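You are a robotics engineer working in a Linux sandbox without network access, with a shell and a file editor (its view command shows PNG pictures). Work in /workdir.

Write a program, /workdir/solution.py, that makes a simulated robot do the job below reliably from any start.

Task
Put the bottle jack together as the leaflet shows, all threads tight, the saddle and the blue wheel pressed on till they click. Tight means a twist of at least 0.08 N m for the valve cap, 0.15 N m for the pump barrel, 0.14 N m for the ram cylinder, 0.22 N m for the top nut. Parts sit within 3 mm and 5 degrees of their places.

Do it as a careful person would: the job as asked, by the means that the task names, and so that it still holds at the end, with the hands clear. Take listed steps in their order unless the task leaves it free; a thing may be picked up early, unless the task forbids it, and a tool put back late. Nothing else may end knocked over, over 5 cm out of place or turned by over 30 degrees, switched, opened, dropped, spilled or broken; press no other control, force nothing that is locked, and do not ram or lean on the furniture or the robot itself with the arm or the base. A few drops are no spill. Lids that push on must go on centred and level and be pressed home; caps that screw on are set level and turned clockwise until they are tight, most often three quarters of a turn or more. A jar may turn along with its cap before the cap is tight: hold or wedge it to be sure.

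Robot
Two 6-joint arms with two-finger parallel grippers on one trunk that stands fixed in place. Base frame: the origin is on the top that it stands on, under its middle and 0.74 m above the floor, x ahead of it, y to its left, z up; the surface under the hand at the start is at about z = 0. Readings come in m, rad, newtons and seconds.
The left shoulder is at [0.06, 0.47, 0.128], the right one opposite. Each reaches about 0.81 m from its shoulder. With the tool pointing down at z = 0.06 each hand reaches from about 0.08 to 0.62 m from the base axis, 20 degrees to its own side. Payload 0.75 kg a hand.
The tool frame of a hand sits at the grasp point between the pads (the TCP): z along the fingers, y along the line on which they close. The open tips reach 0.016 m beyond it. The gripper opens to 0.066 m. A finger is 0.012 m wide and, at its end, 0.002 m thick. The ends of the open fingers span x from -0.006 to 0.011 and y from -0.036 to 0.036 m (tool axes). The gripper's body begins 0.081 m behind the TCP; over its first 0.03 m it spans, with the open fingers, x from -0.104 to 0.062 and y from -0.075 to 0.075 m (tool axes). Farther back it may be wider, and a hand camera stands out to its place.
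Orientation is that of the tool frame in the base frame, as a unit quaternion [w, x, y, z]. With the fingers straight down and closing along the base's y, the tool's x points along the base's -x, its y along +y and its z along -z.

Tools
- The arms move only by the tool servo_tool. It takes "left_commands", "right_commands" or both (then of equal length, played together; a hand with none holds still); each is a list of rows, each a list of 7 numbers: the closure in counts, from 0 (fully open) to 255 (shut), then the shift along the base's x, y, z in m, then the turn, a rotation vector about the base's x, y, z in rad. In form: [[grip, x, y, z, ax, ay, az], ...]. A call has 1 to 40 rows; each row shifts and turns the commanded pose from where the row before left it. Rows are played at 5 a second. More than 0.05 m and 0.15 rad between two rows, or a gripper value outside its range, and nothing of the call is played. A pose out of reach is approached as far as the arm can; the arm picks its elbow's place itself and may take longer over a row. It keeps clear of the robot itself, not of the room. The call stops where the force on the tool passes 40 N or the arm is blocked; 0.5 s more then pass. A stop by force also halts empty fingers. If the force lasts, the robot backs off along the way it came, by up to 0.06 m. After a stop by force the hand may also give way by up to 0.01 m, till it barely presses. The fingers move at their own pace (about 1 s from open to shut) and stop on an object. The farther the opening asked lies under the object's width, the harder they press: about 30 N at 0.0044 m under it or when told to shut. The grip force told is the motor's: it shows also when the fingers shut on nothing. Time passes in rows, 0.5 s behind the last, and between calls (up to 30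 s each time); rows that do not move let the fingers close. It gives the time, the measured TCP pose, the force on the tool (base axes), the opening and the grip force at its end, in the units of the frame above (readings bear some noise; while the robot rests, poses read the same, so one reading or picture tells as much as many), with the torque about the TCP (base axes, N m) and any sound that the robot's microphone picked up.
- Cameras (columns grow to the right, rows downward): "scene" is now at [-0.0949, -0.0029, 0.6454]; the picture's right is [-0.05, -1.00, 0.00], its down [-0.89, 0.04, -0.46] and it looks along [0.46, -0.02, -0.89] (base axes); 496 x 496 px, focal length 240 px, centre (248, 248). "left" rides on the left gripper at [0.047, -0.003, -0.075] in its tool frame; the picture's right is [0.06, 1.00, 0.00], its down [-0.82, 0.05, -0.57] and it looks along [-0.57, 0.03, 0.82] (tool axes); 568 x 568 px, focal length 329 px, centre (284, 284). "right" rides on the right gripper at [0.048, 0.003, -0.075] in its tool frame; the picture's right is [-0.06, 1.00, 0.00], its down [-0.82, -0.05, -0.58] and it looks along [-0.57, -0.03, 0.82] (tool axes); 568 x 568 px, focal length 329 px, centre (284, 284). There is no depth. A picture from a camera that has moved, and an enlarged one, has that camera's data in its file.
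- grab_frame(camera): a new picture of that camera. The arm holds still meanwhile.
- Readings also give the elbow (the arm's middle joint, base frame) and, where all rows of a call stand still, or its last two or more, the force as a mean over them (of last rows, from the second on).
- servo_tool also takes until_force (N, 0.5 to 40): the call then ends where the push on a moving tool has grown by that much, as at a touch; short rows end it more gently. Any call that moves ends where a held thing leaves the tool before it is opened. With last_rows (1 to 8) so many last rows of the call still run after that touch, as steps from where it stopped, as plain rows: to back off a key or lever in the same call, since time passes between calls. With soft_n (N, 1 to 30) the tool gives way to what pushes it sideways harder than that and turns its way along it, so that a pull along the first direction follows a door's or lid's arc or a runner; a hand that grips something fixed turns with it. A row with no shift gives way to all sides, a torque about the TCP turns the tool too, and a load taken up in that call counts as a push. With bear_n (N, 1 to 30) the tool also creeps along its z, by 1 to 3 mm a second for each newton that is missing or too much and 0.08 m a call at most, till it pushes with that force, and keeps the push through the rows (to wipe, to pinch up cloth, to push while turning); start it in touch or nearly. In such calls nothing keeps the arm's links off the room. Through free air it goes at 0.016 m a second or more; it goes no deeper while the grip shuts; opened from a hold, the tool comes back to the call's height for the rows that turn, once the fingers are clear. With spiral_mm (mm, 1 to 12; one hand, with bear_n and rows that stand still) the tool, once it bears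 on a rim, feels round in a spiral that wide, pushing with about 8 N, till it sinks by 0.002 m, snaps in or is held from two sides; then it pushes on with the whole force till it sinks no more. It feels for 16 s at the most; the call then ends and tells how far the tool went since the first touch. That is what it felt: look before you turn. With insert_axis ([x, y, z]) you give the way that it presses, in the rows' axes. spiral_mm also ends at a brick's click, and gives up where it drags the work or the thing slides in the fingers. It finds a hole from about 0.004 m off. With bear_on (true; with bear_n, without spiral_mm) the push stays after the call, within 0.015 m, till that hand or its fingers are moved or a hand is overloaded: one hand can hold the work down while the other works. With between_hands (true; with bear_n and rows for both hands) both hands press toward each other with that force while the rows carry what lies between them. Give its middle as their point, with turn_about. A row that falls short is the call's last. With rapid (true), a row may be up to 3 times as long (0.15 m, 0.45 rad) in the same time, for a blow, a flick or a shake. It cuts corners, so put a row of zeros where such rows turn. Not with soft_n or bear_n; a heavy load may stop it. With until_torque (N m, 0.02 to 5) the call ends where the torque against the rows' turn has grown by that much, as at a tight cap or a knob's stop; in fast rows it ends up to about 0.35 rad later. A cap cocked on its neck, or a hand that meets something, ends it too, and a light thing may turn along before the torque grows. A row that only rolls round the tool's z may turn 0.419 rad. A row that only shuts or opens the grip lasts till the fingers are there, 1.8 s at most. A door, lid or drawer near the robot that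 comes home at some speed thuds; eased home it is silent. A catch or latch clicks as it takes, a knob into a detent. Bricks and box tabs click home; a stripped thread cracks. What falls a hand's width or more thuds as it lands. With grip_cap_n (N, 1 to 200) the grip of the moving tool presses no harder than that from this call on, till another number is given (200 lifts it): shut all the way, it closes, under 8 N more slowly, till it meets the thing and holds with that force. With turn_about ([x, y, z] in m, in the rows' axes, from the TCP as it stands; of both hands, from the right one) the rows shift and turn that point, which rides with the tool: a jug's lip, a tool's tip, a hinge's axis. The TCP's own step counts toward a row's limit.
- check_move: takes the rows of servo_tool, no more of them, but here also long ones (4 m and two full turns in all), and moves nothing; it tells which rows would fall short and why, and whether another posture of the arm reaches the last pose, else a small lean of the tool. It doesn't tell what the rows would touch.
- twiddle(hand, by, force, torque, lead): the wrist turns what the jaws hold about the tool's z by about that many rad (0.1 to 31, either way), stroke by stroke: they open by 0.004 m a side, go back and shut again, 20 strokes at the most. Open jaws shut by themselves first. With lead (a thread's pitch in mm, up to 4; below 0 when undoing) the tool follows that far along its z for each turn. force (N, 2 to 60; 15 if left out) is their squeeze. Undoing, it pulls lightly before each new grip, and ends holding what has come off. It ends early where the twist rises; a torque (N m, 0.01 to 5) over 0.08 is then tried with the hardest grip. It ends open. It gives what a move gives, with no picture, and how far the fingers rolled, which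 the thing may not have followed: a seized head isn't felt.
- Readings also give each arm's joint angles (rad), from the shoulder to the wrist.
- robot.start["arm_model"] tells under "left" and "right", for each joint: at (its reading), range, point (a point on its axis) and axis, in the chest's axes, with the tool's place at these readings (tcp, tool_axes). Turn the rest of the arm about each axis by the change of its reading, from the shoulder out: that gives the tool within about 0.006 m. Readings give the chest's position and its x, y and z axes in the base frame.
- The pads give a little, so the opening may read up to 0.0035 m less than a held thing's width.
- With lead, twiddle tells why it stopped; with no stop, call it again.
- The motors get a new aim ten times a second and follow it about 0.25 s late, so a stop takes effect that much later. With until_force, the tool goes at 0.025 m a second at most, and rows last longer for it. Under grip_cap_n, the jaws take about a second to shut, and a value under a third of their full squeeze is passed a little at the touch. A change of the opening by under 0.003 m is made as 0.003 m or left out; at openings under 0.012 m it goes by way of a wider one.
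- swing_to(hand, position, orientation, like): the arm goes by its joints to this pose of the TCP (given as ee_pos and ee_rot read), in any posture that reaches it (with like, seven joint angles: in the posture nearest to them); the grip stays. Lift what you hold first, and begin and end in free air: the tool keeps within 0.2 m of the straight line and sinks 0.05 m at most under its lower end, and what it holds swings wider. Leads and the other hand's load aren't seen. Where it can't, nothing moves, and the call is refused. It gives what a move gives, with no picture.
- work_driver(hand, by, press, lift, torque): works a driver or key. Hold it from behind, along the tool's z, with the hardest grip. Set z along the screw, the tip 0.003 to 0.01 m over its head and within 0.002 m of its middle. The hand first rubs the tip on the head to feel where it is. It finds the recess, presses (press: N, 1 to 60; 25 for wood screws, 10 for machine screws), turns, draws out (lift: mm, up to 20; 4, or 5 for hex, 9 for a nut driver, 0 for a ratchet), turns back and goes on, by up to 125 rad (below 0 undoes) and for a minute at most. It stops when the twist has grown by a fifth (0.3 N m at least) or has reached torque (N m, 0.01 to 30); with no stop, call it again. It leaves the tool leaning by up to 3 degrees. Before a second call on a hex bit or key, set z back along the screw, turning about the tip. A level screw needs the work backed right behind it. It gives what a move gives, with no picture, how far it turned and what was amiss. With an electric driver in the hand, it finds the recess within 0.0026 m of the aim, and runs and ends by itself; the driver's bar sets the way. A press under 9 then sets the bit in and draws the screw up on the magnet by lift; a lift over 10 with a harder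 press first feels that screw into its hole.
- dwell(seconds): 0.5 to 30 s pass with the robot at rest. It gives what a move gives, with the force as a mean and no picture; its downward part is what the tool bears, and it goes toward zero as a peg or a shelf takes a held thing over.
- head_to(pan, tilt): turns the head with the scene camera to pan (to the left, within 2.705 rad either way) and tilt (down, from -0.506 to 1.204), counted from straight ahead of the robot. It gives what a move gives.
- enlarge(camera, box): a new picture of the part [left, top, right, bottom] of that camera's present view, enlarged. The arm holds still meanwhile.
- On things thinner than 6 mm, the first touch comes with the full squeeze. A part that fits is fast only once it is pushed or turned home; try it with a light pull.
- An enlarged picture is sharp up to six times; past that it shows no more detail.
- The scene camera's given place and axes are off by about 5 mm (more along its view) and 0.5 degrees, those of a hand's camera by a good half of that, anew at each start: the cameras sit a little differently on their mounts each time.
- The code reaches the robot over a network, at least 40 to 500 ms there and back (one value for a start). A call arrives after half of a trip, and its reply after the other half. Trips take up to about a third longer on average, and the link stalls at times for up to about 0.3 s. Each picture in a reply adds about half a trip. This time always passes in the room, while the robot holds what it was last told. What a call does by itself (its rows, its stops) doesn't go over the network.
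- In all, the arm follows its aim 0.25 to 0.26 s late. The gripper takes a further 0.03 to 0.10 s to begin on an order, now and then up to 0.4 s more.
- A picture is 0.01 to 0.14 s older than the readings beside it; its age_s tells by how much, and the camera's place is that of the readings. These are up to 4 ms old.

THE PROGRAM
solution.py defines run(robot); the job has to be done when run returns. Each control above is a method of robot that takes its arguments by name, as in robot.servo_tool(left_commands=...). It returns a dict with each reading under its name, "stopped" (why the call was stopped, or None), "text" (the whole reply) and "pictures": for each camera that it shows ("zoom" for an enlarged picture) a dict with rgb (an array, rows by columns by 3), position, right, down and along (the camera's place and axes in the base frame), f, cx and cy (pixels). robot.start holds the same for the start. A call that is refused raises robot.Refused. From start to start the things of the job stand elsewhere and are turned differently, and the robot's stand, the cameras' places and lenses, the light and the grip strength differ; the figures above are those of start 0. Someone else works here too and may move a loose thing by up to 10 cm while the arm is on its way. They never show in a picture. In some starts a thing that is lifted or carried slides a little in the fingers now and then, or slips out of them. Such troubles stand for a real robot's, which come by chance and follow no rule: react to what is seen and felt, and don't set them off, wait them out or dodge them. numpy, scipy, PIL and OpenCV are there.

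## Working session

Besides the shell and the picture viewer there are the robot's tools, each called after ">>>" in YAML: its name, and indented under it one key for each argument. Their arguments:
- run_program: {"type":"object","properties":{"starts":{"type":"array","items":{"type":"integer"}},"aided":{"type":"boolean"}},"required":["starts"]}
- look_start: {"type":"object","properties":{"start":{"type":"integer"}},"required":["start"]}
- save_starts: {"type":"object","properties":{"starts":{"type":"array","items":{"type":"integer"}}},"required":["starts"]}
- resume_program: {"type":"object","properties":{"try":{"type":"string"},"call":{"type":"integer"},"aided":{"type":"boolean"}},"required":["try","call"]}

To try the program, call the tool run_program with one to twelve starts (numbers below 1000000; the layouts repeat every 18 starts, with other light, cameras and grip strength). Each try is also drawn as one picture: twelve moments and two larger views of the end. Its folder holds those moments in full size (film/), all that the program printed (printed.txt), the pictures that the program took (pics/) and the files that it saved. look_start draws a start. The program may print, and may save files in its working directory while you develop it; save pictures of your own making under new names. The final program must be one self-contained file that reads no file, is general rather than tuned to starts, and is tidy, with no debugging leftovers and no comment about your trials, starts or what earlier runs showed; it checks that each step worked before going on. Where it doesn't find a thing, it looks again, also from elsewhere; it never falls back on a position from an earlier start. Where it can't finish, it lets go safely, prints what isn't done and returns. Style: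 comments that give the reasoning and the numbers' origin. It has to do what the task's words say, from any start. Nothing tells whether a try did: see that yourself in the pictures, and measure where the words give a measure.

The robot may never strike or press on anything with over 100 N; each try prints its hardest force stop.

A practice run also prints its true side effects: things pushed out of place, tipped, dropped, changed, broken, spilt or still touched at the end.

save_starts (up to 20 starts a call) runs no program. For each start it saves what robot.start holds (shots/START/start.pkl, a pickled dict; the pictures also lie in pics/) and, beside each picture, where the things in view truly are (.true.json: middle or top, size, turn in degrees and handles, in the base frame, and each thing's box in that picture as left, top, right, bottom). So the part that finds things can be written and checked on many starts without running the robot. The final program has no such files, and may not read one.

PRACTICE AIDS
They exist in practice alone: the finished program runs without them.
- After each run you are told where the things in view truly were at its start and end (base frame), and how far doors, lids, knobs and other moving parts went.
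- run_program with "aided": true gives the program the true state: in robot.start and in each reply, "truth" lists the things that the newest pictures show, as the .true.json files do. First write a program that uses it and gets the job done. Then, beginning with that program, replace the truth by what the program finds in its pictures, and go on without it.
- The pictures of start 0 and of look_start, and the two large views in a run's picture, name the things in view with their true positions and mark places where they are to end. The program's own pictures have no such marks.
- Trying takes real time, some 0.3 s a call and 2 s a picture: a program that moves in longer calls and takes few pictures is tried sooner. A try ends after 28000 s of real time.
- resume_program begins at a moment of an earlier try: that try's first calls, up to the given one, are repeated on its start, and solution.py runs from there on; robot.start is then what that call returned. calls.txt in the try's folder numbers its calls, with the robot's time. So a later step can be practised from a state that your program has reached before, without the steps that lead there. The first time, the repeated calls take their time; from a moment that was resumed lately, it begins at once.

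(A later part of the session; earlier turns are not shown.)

```bash
cd /workdir; ls -la dev; wc -l dev/m*.py; cat dev/build.sh; cat dev/devhead.py
```

```text
total 332
drwxr-xr-x 2 agent agent  4096 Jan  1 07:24 .
drwxr-xr-x 7 agent agent  4096 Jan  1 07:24 ..
-rw-r--r-- 1 agent agent  1868 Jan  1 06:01 ba.py
-rw-r--r-- 1 agent agent 51711 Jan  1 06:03 basefit.pkl
-rw-r--r-- 1 agent agent  3290 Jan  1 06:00 basefit.py
-rw-r--r-- 1 agent agent  2798 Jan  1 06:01 basefit2.py
-rw-r--r-- 1 agent agent 51670 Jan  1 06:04 basefit3.pkl
-rw-r--r-- 1 agent agent   674 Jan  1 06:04 basefit3.py
-rwxr-xr-x 1 agent agent   207 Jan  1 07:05 build.sh
-rw-r--r-- 1 agent agent  3293 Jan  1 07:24 devhead.py
-rw-r--r-- 1 agent agent   980 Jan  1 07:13 dims.txt
-rw-r--r-- 1 agent agent  1780 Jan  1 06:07 fing.py
-rw-r--r-- 1 agent agent  1673 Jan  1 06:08 fing2.py
-rw-r--r-- 1 agent agent  1724 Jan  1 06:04 kin.py
-rw-r--r-- 1 agent agent  1907 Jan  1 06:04 kin2.py
-rw-r--r-- 1 agent agent 51466 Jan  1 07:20 layouts.pkl
-rw-r--r-- 1 agent agent  1811 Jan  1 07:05 lib.py
-rw-r--r-- 1 agent agent 10455 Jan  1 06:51 m1_geometry.py
-rw-r--r-- 1 agent agent  7295 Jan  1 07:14 m2_parts.py
-rw-r--r-- 1 agent agent  7222 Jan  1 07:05 m3_vision.py
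-rw-r--r-- 1 agent agent 10433 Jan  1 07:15 m4_find.py
-rw-r--r-- 1 agent agent  8136 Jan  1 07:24 m5_arm.py
-rw-r--r-- 1 agent agent  5841 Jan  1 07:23 m6_room.py
-rw-r--r-- 1 agent agent 10641 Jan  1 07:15 m7_bench.py
-rw-r--r-- 1 agent agent  5589 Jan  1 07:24 m8_plan.py
-rw-r--r-- 1 agent agent  4514 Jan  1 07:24 m9_job.py
-rw-r--r-- 1 agent agent  2238 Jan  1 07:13 t_dims.py
-rw-r--r-- 1 agent agent   877 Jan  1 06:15 t_find.py
-rw-r--r-- 1 agent agent   682 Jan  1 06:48 t_hyst.py
-rw-r--r-- 1 agent agent   761 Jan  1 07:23 t_plan.py
-rw-r--r-- 1 agent agent   505 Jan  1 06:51 t_room.py
-rw-r--r-- 1 agent agent  2294 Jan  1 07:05 x_close.py
-rw-r--r-- 1 agent agent  1808 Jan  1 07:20 x_drag.py
-rw-r--r-- 1 agent agent  2736 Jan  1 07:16 x_probe.py
-rw-r--r-- 1 agent agent  2002 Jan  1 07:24 x_step.py
  250 dev/m1_geometry.py
  142 dev/m2_parts.py
  134 dev/m3_vision.py
  195 dev/m4_find.py
  172 dev/m5_arm.py
  120 dev/m6_room.py
  211 dev/m7_bench.py
  120 dev/m8_plan.py
   91 dev/m9_job.py
 1435 total
#!/bin/bash
# usage: build.sh exp.py  -> dev solution with logging
cd /workdir/dev; cat m[0-9]*.py devhead.py $1 > ../solution.py; python3 -m py_compile ../solution.py && rm -rf ../__pycache__ && echo built

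# ---- dev only
import pickle, time, copy
LOG = []
np.set_printoptions(precision=2, suppress=True, linewidth=200)
def log(*a, **k):
    s = ' '.join(('%.3f' % x) if isinstance(x, (float, np.floating)) else str(x) for x in a)
    with open('log.txt', 'a') as f:
        f.write('[%d] ' % Spy.calls + s + '\n')
    if k:
        k = {n: (packed(v) if isinstance(v, Picture) else v) for n, v in k.items()}
        with open('log.pkl', 'ab') as f:
            pickle.dump(dict(text=s, call=Spy.calls, **k), f)
def packed(p):
    return dict(rgb=p.raw, f=p.f, centre=p.centre, T=p.T, read=getattr(p, 'read', None))
class Spy:
    calls = 0
    truth = []
    def __init__(self, robot):
        self._r = robot; self.start = robot.start; self.Refused = robot.Refused
    def __getattr__(self, name):
        f = getattr(self._r, name)
        def g(**k):
            Spy.calls += 1
            r = f(**k)
            if r.get('truth'): Spy.truth = r['truth']
            with open('replies.txt', 'a') as o:
                o.write('[%d] %s %s\n' % (Spy.calls, name, {n: (len(v) if 'commands' in n else v) for n, v in k.items()}))
                if name not in ('grab_frame', 'enlarge'):
                    side = k.get('hand') or ('left' if 'left_commands' in k else 'right')
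                    o.write('    ' + ' | '.join(l for l in r['text'].split('\n') if not l.startswith(('chest', 'head', 'left_' if side == 'right' else 'right_', side + '_j', side + '_el', side + '_ee_rot', side + ' joints'))) + '\n')
            return r
        return g
def save(job, name):
    st = dict(calls=Spy.calls, bench={k: v for k, v in job.__dict__.items() if k not in ('robot', 'arms')},
              arms={s: {k: v for k, v in a.__dict__.items() if k != 'robot'} for s, a in job.arms.items()})
    class P(pickle.Pickler):
        def persistent_id(self, o):
            if isinstance(o, type) and o.__name__ in ('Thing',): return ('cls', o.__name__)
            if isinstance(o, Arm): return ('arm', o.side)
    with open('state_%s.pkl' % name, 'wb') as f: P(f).dump(st)
    log('saved', name)
def restore(cls, robot, fn):
    job = cls.__new__(cls); job.robot = robot
    job.arms = {s: Arm.__new__(Arm) for s in SHOULDER}
    class U(pickle.Unpickler):
        def persistent_load(self, p): return globals()[p[1]] if p[0] == 'cls' else job.arms[p[1]]
    st = U(open(fn, 'rb')).load()
    job.__dict__.update(st['bench']); Spy.calls = st['calls']
    for s, a in job.arms.items(): a.__dict__.update(st['arms'][s]); a.robot = robot
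    return job

def truth_of(job, name):
    t = job.robot.grab_frame(camera='scene').get('truth', [])
    B = [x for x in t if x['name'] == 'jack base']
    if not B: return None
    B = pose([*B[0]['centre'][:2], 0], Z * B[0]['yaw'] * DEG)
    return [((carry(inv(B), x['centre']) * 1e3).round().tolist(), x['tilt'], x['yaw']) for x in t if name in x['name']]
def state(arm, tool, out, r=None):
    tip = arm.load[1][:3, 3]; d = carry(arm.T, tip) - carry(tool, tip)
    return 'left %.1f side %s tilt %s F %s w %.1f %s' % (d @ out * 1e3, (d - out * (d @ out)) * 1e3, turn_of(inv(tool) @ arm.T) / DEG, arm.force, arm.width * 1e3,
        '' if r is None else ' | '.join(l for l in r['text'].split('\n') if not l.startswith(('chest', 'head', 'left', 'right', 'clock'))))
```

```bash
cd /workdir/dev; cat m1_geometry.py m2_parts.py
```

```text
import functools
import itertools

import cv2
import numpy as np
from scipy.optimize import least_squares, linear_sum_assignment
from scipy.spatial.transform import Rotation

MM = 1e-3
DEG = np.pi / 180
X, Y, Z = np.eye(3)


# ---------------------------------------------------------------- rigid motions

def turn(vector):
    """The rotation matrix of a rotation vector."""
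    return cv2.Rodrigues(np.asarray(vector, float).reshape(3, 1))[0]


def turn_of(matrix):
    """The rotation vector of a rotation matrix."""
    return Rotation.from_matrix(matrix[:3, :3]).as_rotvec()


def pose(at=(0, 0, 0), rot=None):
    """A 4 x 4 pose from a place and a rotation (vector or matrix)."""
    T = np.eye(4)
    T[:3, 3] = at
    if rot is not None:
        T[:3, :3] = rot if np.ndim(rot) == 2 else turn(rot)
    return T


def inv(T):
    return pose(-T[:3, :3].T @ T[:3, 3], T[:3, :3].T)


def carry(T, points):
    return np.asarray(points, float) @ T[:3, :3].T + T[:3, 3]


def shifted(T, by):
    """The pose moved along the axes that it is given in."""
    return pose(T[:3, 3] + by, T[:3, :3])


def nudged(T, step):
    """The pose moved by step[:3] and turned by step[3:], in its own axes."""
    return T @ pose(step[:3], step[3:])


def step_between(A, B):
    """The step that nudges A to B."""
    D = inv(A) @ B
    return np.r_[D[:3, 3], turn_of(D)]


def step_map(frame):
    """The matrix that turns a small step of a body into the step of a frame fixed in it."""
    back = frame[:3, :3].T
    return np.block([[back, back @ np.cross(np.eye(3), frame[:3, 3]).T], [np.zeros((3, 3)), back]])


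def unit(v):
    v = np.asarray(v, float)
    return v / np.maximum(np.linalg.norm(v, axis=-1, keepdims=True), 1e-12)


def swing(a, b):
    """The smallest rotation that takes direction a to direction b."""
    axis = np.cross(a, b)
    return turn(unit(axis) * np.arctan2(np.linalg.norm(axis), np.dot(a, b)))


def between(A, B, share):
    """The pose that share of the way from A to B, on a straight line."""
    return pose(A[:3, 3] + share * (B[:3, 3] - A[:3, 3]), A[:3, :3] @ turn(share * turn_of(inv(A) @ B)))


def yaw_of(T):
    return np.arctan2(T[1, 0], T[0, 0])


def wrap(angle):
    return (angle + np.pi) % (2 * np.pi) - np.pi


# ---------------------------------------------------------------- solids

EDGE_STEP = 1.5 * MM   # spacing of the points that stand for an edge


def line_points(a, b):
    n = int(np.clip(np.linalg.norm(b - a) / EDGE_STEP, 1, 40))
    return a + ((np.arange(n) + 0.5) / n)[:, None] * (b - a), np.tile(unit(b - a), (n, 1))


class Lathe:
    """A turned solid. Its outline is a list of (radius, height) in mm that runs
    outward along the underside, up the outside and inward along the top."""

    def __init__(self, stuff, outline, at=(0, 0, 0), rot=None):
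        self.stuff = stuff
        self.T = pose(np.array(at) * MM, rot)
        self.outline = o = np.array(outline, float) * MM
        self.r0, self.z0 = o[:-1].T
        self.dr, self.dz = np.diff(o, axis=0).T
        low, high = o[:, 1].min(), o[:, 1].max()
        self.centre = carry(self.T, [0, 0, (low + high) / 2])
        self.radius = np.hypot(o[:, 0].max(), (high - low) / 2)
        points, tangents = [], []
        for r, z in (o[:-1] if np.allclose(o[0], o[-1]) else o):
            if r > 0:
                n = int(np.clip(2 * np.pi * r / EDGE_STEP, 24, 72))
                c, s = np.cos(np.arange(n) * 2 * np.pi / n), np.sin(np.arange(n) * 2 * np.pi / n)
                points.append(np.c_[r * c, r * s, np.full(n, z)])
                tangents.append(np.c_[-s, c, np.zeros(n)])
        self.points = carry(self.T, np.vstack(points))
        self.tangents = np.vstack(tangents) @ self.T[:3, :3].T

    def edges(self, eye):
        """Its circles, and the lines along which sight from the eye grazes its walls."""
        e = carry(inv(self.T), eye)
        away, side = np.hypot(e[0], e[1]), np.arctan2(e[1], e[0])
        points, tangents = [self.points], [self.tangents]
        for r0, z0, dr, dz in zip(self.r0, self.z0, self.dr, self.dz):
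            if dz > 1.4 * MM and abs(r0 + dr / dz * (e[2] - z0)) < away:
                half = np.arccos((r0 + dr / dz * (e[2] - z0)) / away)
                for a in (side - half, side + half):
                    u = np.array([np.cos(a), np.sin(a), 0])
                    p, t = line_points(*carry(self.T, [u * r0 + Z * z0, u * (r0 + dr) + Z * (z0 + dz)]))
                    points.append(p)
                    tangents.append(t)
        return np.vstack(points), np.vstack(tangents)

    def hit(self, eye, rays):
        """How far each ray goes till it meets the solid, and the normal there."""
        o, d = carry(inv(self.T), eye), rays @ self.T[:3, :3]
        dx, dy, dz = d.T[:, :, None]
        flat = np.abs(self.dz) < 1e-9
        slope = self.dr / np.where(flat, 1, self.dz)
        r_eye = self.r0 + slope * (o[2] - self.z0)
        a = dx * dx + dy * dy - (slope * dz) ** 2
        b = o[0] * dx + o[1] * dy - r_eye * slope * dz
        c = o[0] ** 2 + o[1] ** 2 - r_eye ** 2
        with np.errstate(all="ignore"):
            root = np.sqrt(b * b - a * c)
            t = np.where(flat, (self.z0 - o[2]) / dz, np.stack([(-b - root) / a, (-b + root) / a]))
            share = np.where(flat, (np.hypot(o[0] + t * dx, o[1] + t * dy) - self.r0) / self.dr,
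                             (o[2] + t * dz - self.z0) / self.dz)
            t = np.where((share >= 0) & (share <= 1) & (t > 0), t, np.inf).min(axis=0)
        k = t.argmin(axis=1)
        t = t[np.arange(len(t)), k]
        outward = unit((o + np.where(np.isfinite(t), t, 0)[:, None] * d) * [1, 1, 0])
        return t, unit(outward * self.dz[k, None] - Z * self.dr[k, None]) @ self.T[:3, :3].T

    def gaps(self, points):
        """How far points are from the cylinder that holds the solid."""
        p = carry(inv(self.T), points)
        (_, low), (radius, high) = self.outline.min(axis=0), self.outline.max(axis=0)
        out, up = np.hypot(p[:, 0], p[:, 1]) - radius, np.maximum(low - p[:, 2], p[:, 2] - high)
        return np.where((out > 0) & (up > 0), np.hypot(out, up), np.maximum(out, up))

    def skin(self, spacing):
        """Points all over that cylinder's wall."""
        (_, low), (radius, high) = self.outline.min(axis=0), self.outline.max(axis=0)
        angles = np.linspace(0, 2 * np.pi, max(8, int(2 * np.pi * radius / spacing)), endpoint=False)
        return carry(self.T, [(radius * np.cos(a), radius * np.sin(a), z) for a in angles
                              for z in np.linspace(low, high, int((high - low) / spacing) + 2)])


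class Block:
    """A convex solid between two polygons with as many corners each (mm)."""

    def __init__(self, stuff, lower, upper):
        self.stuff = stuff
        lower, upper = np.array(lower, float) * MM, np.array(upper, float) * MM
        self.corners = np.vstack([lower, upper])
        self.centre = self.corners.mean(axis=0)
        self.radius = np.linalg.norm(self.corners - self.centre, axis=1).max()
        after, above = np.roll(lower, -1, axis=0), np.roll(upper, -1, axis=0)
        walls = unit(np.cross(above - lower, upper - after))
        ends = [unit(np.cross(p[len(p) // 3] - p[0], p[2 * len(p) // 3] - p[0])) for p in (lower, upper)]
        on = np.vstack([(lower + after + upper + above) / 4, lower[:1], upper[:1]])
        normals = np.vstack([walls, ends])
        self.normals = normals * np.sign(np.sum(normals * (on - self.centre), axis=1))[:, None]
        self.offsets = np.sum(self.normals * on, axis=1)
        walls = self.normals[:-2]
        sharp = np.sum(walls * np.roll(walls, 1, axis=0), axis=1) < np.cos(35 * DEG)
        lines = [*zip(lower, after), *zip(upper, above), *zip(lower[sharp], upper[sharp])]
        self.points, self.tangents = map(np.vstack, zip(*(line_points(a, b) for a, b in lines)))

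    def edges(self, eye):
        return self.points, self.tangents

    def hit(self, eye, rays):
        rate = rays @ self.normals.T
        with np.errstate(all="ignore"):
            t = (self.offsets - self.normals @ eye) / rate
        enter = np.where(rate < 0, t, -np.inf)
        near, far = enter.max(axis=1), np.where(rate >= 0, t, np.inf).min(axis=1)
        return np.where((near < far) & (near > 0), near, np.inf), self.normals[enter.argmax(axis=1)]

    def gaps(self, points):
        """How far points are from the solid, at least."""
        return (points @ self.normals.T - self.offsets).max(axis=1)

    def skin(self, spacing):
        """Points all over its walls."""
        lower, upper = np.split(self.corners, 2)
        points = []
        for share in np.linspace(0, 1, int(np.linalg.norm(upper - lower, axis=1).max() / spacing) + 2):
            ring = lower + share * (upper - lower)
            points += [np.linspace(a, b, int(np.linalg.norm(b - a) / spacing) + 1, endpoint=False)
                       for a, b in zip(ring, np.roll(ring, -1, axis=0))]
        return np.vstack(points)


def prism(stuff, polygon, z0, z1):
    return Block(stuff, [(x, y, z0) for x, y in polygon], [(x, y, z1) for x, y in polygon])


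def box(stuff, x0, x1, y0, y1, z0, z1):
    return prism(stuff, [(x0, y0), (x1, y0), (x1, y1), (x0, y1)], z0, z1)


def rounded(half_x, half_y, radius):
    """A rectangle with round corners."""
    return [(sx * (half_x - radius) + radius * np.cos(a), sy * (half_y - radius) + radius * np.sin(a))
            for k, (sx, sy) in enumerate([(1, 1), (-1, 1), (-1, -1), (1, -1)])
            for a in (k + np.linspace(0, 1, 5)) * np.pi / 2]


def cast(bodies, rays):
    """What rays from the origin meet first among bodies, a list of (solids, pose):
    the distance, the body's number (-1 for none), the stuff and the normal."""
    far, owner = np.full(len(rays), np.inf), np.full(len(rays), -1)
    stuff, normal = np.zeros(len(rays), int), np.zeros((len(rays), 3))
    for number, (solids, T) in enumerate(bodies):
        eye, local = inv(T)[:3, 3], rays @ T[:3, :3]
        for solid in solids:
            to = solid.centre - eye
            close = np.flatnonzero(to @ to - (local @ to) ** 2 < 1.01 * solid.radius ** 2)
            if len(close):
                t, n = solid.hit(eye, local[close])
                first = t < far[close]
                k = close[first]
                far[k], owner[k], stuff[k], normal[k] = t[first], number, solid.stuff, n[first] @ T[:3, :3].T
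    return far, owner, stuff, normal


# ---------------------------------------------------------------- the parts
# All sizes are in mm, measured in enlarged camera pictures. A round part has its own z along its
# axis, pointing away from the place that it goes into, and its origin in the end that goes first.

TABLE, RED, STEEL, BLACK, BRASS, BLUE, COPPER, PAPER, FINGER = range(9)

PLATE = 17.0
PORTS = [(-67, 29), (-67, -29)]
RING, STUD, WHEEL_STUD = (-27, 0), (65, 0), (55, -33)
PIVOT = (23, 0, 92)
FORK = 14.4   # half the outer width of the fork


def rod(stuff, radius, z0, z1, chamfer=0.0, at=(0, 0, 0), rot=None):
    top = [(radius, z1 - chamfer), (radius - chamfer, z1)] if chamfer else [(radius, z1)]
    return Lathe(stuff, [(0, z0), (radius, z0), *top, (0, z1)], at, rot)


def tube(stuff, inner, outer, z0, z1, at=(0, 0, 0)):
    return Lathe(stuff, [(inner, z0), (outer, z0), (outer, z1), (inner, z1), (inner, z0)], at)


def spot(radius, at, rot=None):
    """A hole, drawn as a dark disc."""
    return Lathe(BLACK, [(radius, 0.05), (0, 0.05)], at, rot)


def base_solids():
    edge, top = rounded(86.7, 46.7, 11.7), rounded(85.7, 45.7, 10.7)
    solids = [prism(RED, edge, 0, PLATE - 1),
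              Block(RED, [(*p, PLATE - 1) for p in edge], [(*p, PLATE) for p in top]),
              box(RED, 10.4, 33.6, -FORK, FORK, PLATE, 81.1), box(RED, 10.4, 12, -9.1, 9.1, 81.1, 96.4),
              tube(STEEL, 16.45, 21.5, PLATE, 28.2, (*RING, 0)),
              rod(STEEL, 6.9, PLATE, 29.8, at=(*STUD, 0)), spot(1.8, (*STUD, 29.8)),
              rod(RED, 8, PLATE, 21.3, at=(*WHEEL_STUD, 0)), rod(STEEL, 4, 21.3, 31.7, at=(*WHEEL_STUD, 0))]
    for side, port in zip((1, -1), PORTS):
        solids += [rod(RED, 12.9, PLATE, 22.1, at=(*port, 0)), tube(STEEL, 6.3, 10.35, 22.1, 30.7, (*port, 0)),
                   box(RED, 10.4, 33.6, *sorted((side * 9.1, side * FORK)), 81.1, 100.7),
                   spot(4.2, (PIVOT[0], side * FORK, PIVOT[2]), -side * X * np.pi / 2),
                   spot(4.2, (PIVOT[0], side * 9.1, PIVOT[2]), side * X * np.pi / 2)]
    return solids


def polygon(n, radius):
    return [(radius * np.cos(a), radius * np.sin(a)) for a in np.arange(n) * 2 * np.pi / n]


def hole(radius, at, rot=None):
    """A hole in a black part."""
    return Lathe(TABLE, [(radius, 0.05), (0, 0.05)], at, rot)


SHAPE = {
    "base": base_solids(),
    "valve": [rod(BRASS, 6, 0.4, 10.2), rod(BLACK, 6.05, 10.2, 12.2), rod(BRASS, 6, 12.2, 23.6, 1)],
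    "cap": [Lathe(STEEL, [(0, 21), (10.6, 21), (10.6, 0), (14.4, 0), (14.4, 23.5), (12.9, 25), (0, 25)])],
    "washer": [tube(COPPER, 7.4, 13.9, 0.2, 2.2)],
    "barrel": [tube(STEEL, 7.2, 12.8, 0.2, 13), tube(STEEL, 5.4, 12.8, 13, 35.8), tube(STEEL, 5.4, 8, 35.8, 40.8)],
    "seal": [tube(BLACK, 22, 27.25, 0.5, 4.5)],
    "cylinder": [tube(STEEL, 11.6, 16, 0.6, 114.4)],
    "ram": [rod(STEEL, 11, 0, 136.4, 1), rod(STEEL, 6, 136.4, 146, 1)],
    "tank": [tube(RED, 22, 25.45, 0.4, 25), tube(BRASS, 22, 25.45, 25, 59), tube(RED, 22, 25.45, 59, 80),
             tube(RED, 16.6, 25.45, 80, 84.5), tube(RED, 16.6, 20.5, 84.5, 89.5)],
    "nut": [tube(STEEL, 16.4, 27.2, 0.2, 3.5), prism(STEEL, polygon(6, 26.7), 3.5, 25.9), spot(11.6, (0, 0, 25.9))],
    "wheel": [rod(BLUE, 12.4, 0, 16.6)],
    "saddle": [rod(BLACK, 15.9, 0, 16, 1.4)],
    "spring": [tube(BLACK, 9, 11.2, 0.4, 19.4)],
    "plunger": [rod(STEEL, 5, 0.3, 35.6), rod(STEEL, 12.4, 35.6, 41.7, 0.8)],
    "lever": [box(BLACK, -8.7, 8.7, -7.9, 7.9, 0, 69), rod(BLACK, 9.4, 69, 107), hole(6.5, (0, 0, 107)),
              hole(4.5, (0, 7.9, 9), -X * np.pi / 2), hole(4.5, (0, -7.9, 9), X * np.pi / 2)],
    "pin": [rod(STEEL, 3.9, 0.3, 34.3), rod(BRASS, 10.3, 34.3, 55.7)],
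    "handle": [rod(STEEL, 6, 0.3, 80), rod(RED, 11.25, 80, 163.5, 1.5)],
    # The rack, about its inner seal: the board, two rails under each seal, the washer's peg and a socket.
    "rack": [box(TABLE, -112, 117, -40, 40, 0, 6), *(box(TABLE, x - 3, x + 3, -35, 35, 6, 16) for x in (-93, -67, -13, 13)),
             rod(TABLE, 10, 6, 16, at=(58, -17, 0)), rod(TABLE, 5, 16, 23, at=(58, -17, 0)), rod(TABLE, 11, 6, 32, at=(100, 22, 0))],
    # An A3 sheet on a stand that leans back by 30 degrees.
    "leaflet": [Block(PAPER, [(0, -210, 0), (150, -210, 0), (150, 210, 0), (0, 210, 0)],
                      [(148, -210, 257), (152, -210, 257), (152, 210, 257), (148, 210, 257)])],
}


def lying(length, radius, other=None):
    """How a round part lies, with its middle over the origin and its z along x. With other, it
    rests on that radius at its own origin and on the first one at its far end."""
    other = radius if other is None else other
    slope = np.arctan2(radius - other, length)
    return pose((-length / 2 * MM, 0, other * MM), Y * (np.pi / 2 - slope))


def standing(height=0.0):
    return pose((0, 0, height * MM))


def overturned(length):
    return pose((0, 0, length * MM), X * np.pi)


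# The ways in which each kind rests, each with the turn after which it looks the same (0: any).
# The first is how it is laid out for the job; the others occur after a fall.
FULL, HALF = 2 * np.pi, np.pi
RESTS = {
    "base": [(standing(), FULL)],
    "valve": [(standing(), 0), (lying(24, 6), HALF)],
    "cap": [(standing(), 0), (lying(25, 14), FULL), (overturned(25), 0)],
    "washer": [(standing(16), 0), (standing(), 0)],
    "barrel": [(lying(41, 12.6), FULL), (standing(), 0), (overturned(41), 0)],
    "seal": [(standing(16), 0), (standing(), 0)],
    "cylinder": [(lying(115, 15.6), HALF), (standing(), 0)],
    "ram": [(standing(), 0), (lying(146, 11), FULL)],
    "tank": [(standing(), 0), (lying(90, 25), FULL), (overturned(90), 0)],
    "nut": [(standing(), FULL / 6), (overturned(26), FULL / 6)],
    "wheel": [(standing(), 0), (lying(16.6, 12), FULL), (overturned(16.6), 0)],
    "saddle": [(standing(), 0), (lying(16, 15.5), FULL), (overturned(16), 0)],
    "spring": [(standing(), 0), (lying(20, 11), HALF)],
    "plunger": [(standing(), 0), (lying(36, 12.4, 5), FULL), (overturned(42), 0)],
    "lever": [(lying(107, 9.2), FULL)],
    "pin": [(lying(56, 9.8), FULL), (overturned(56), 0)],
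    "handle": [(lying(165, 11), FULL)],
}
COUNT = {kind: 2 if kind in ("valve", "cap", "seal") else 1 for kind in RESTS}


@functools.lru_cache(64)
def finger_solids(width):
    """Both fingers at an opening (mm), in the tool's axes. Each row: z, back and front x, inner and outer y from the
    half opening. The inner faces draw apart behind the tips, so the fingers pinch with their ends."""
    sections = [(16.6, -1.7, 8.4, 0, 1.3), (-30, -18, 17.5, 4.5, 22.5), (-44, -25, 27, 5.9, 27),
                (-52, -27, 28.5, 6.7, 28), (-75, -21, 21, 7, 28)]
    solids = []
    for side in (1, -1):
        rings = [[(x, side * (width / 2 + y), z) for x, y in ((x0, y0), (x1, y0), (x1, y1), (x0, y1))]
                 for z, x0, x1, y0, y1 in sections]
        solids += [Block(FINGER, a, b) for a, b in zip(rings, rings[1:])]
    return solids


# The gripper's body, its camera, the bracket across from that, and the wrist, in the tool's axes.
PALM = [box(FINGER, -22, 22, -78, 78, -95, -72), box(FINGER, -35, 35, -75, 75, -115, -95),
        box(FINGER, 35, 62, -22, 22, -115, -70), box(FINGER, -115, -35, -32, 32, -130, -90),
        box(FINGER, -38, 38, -38, 38, -165, -115)]
```

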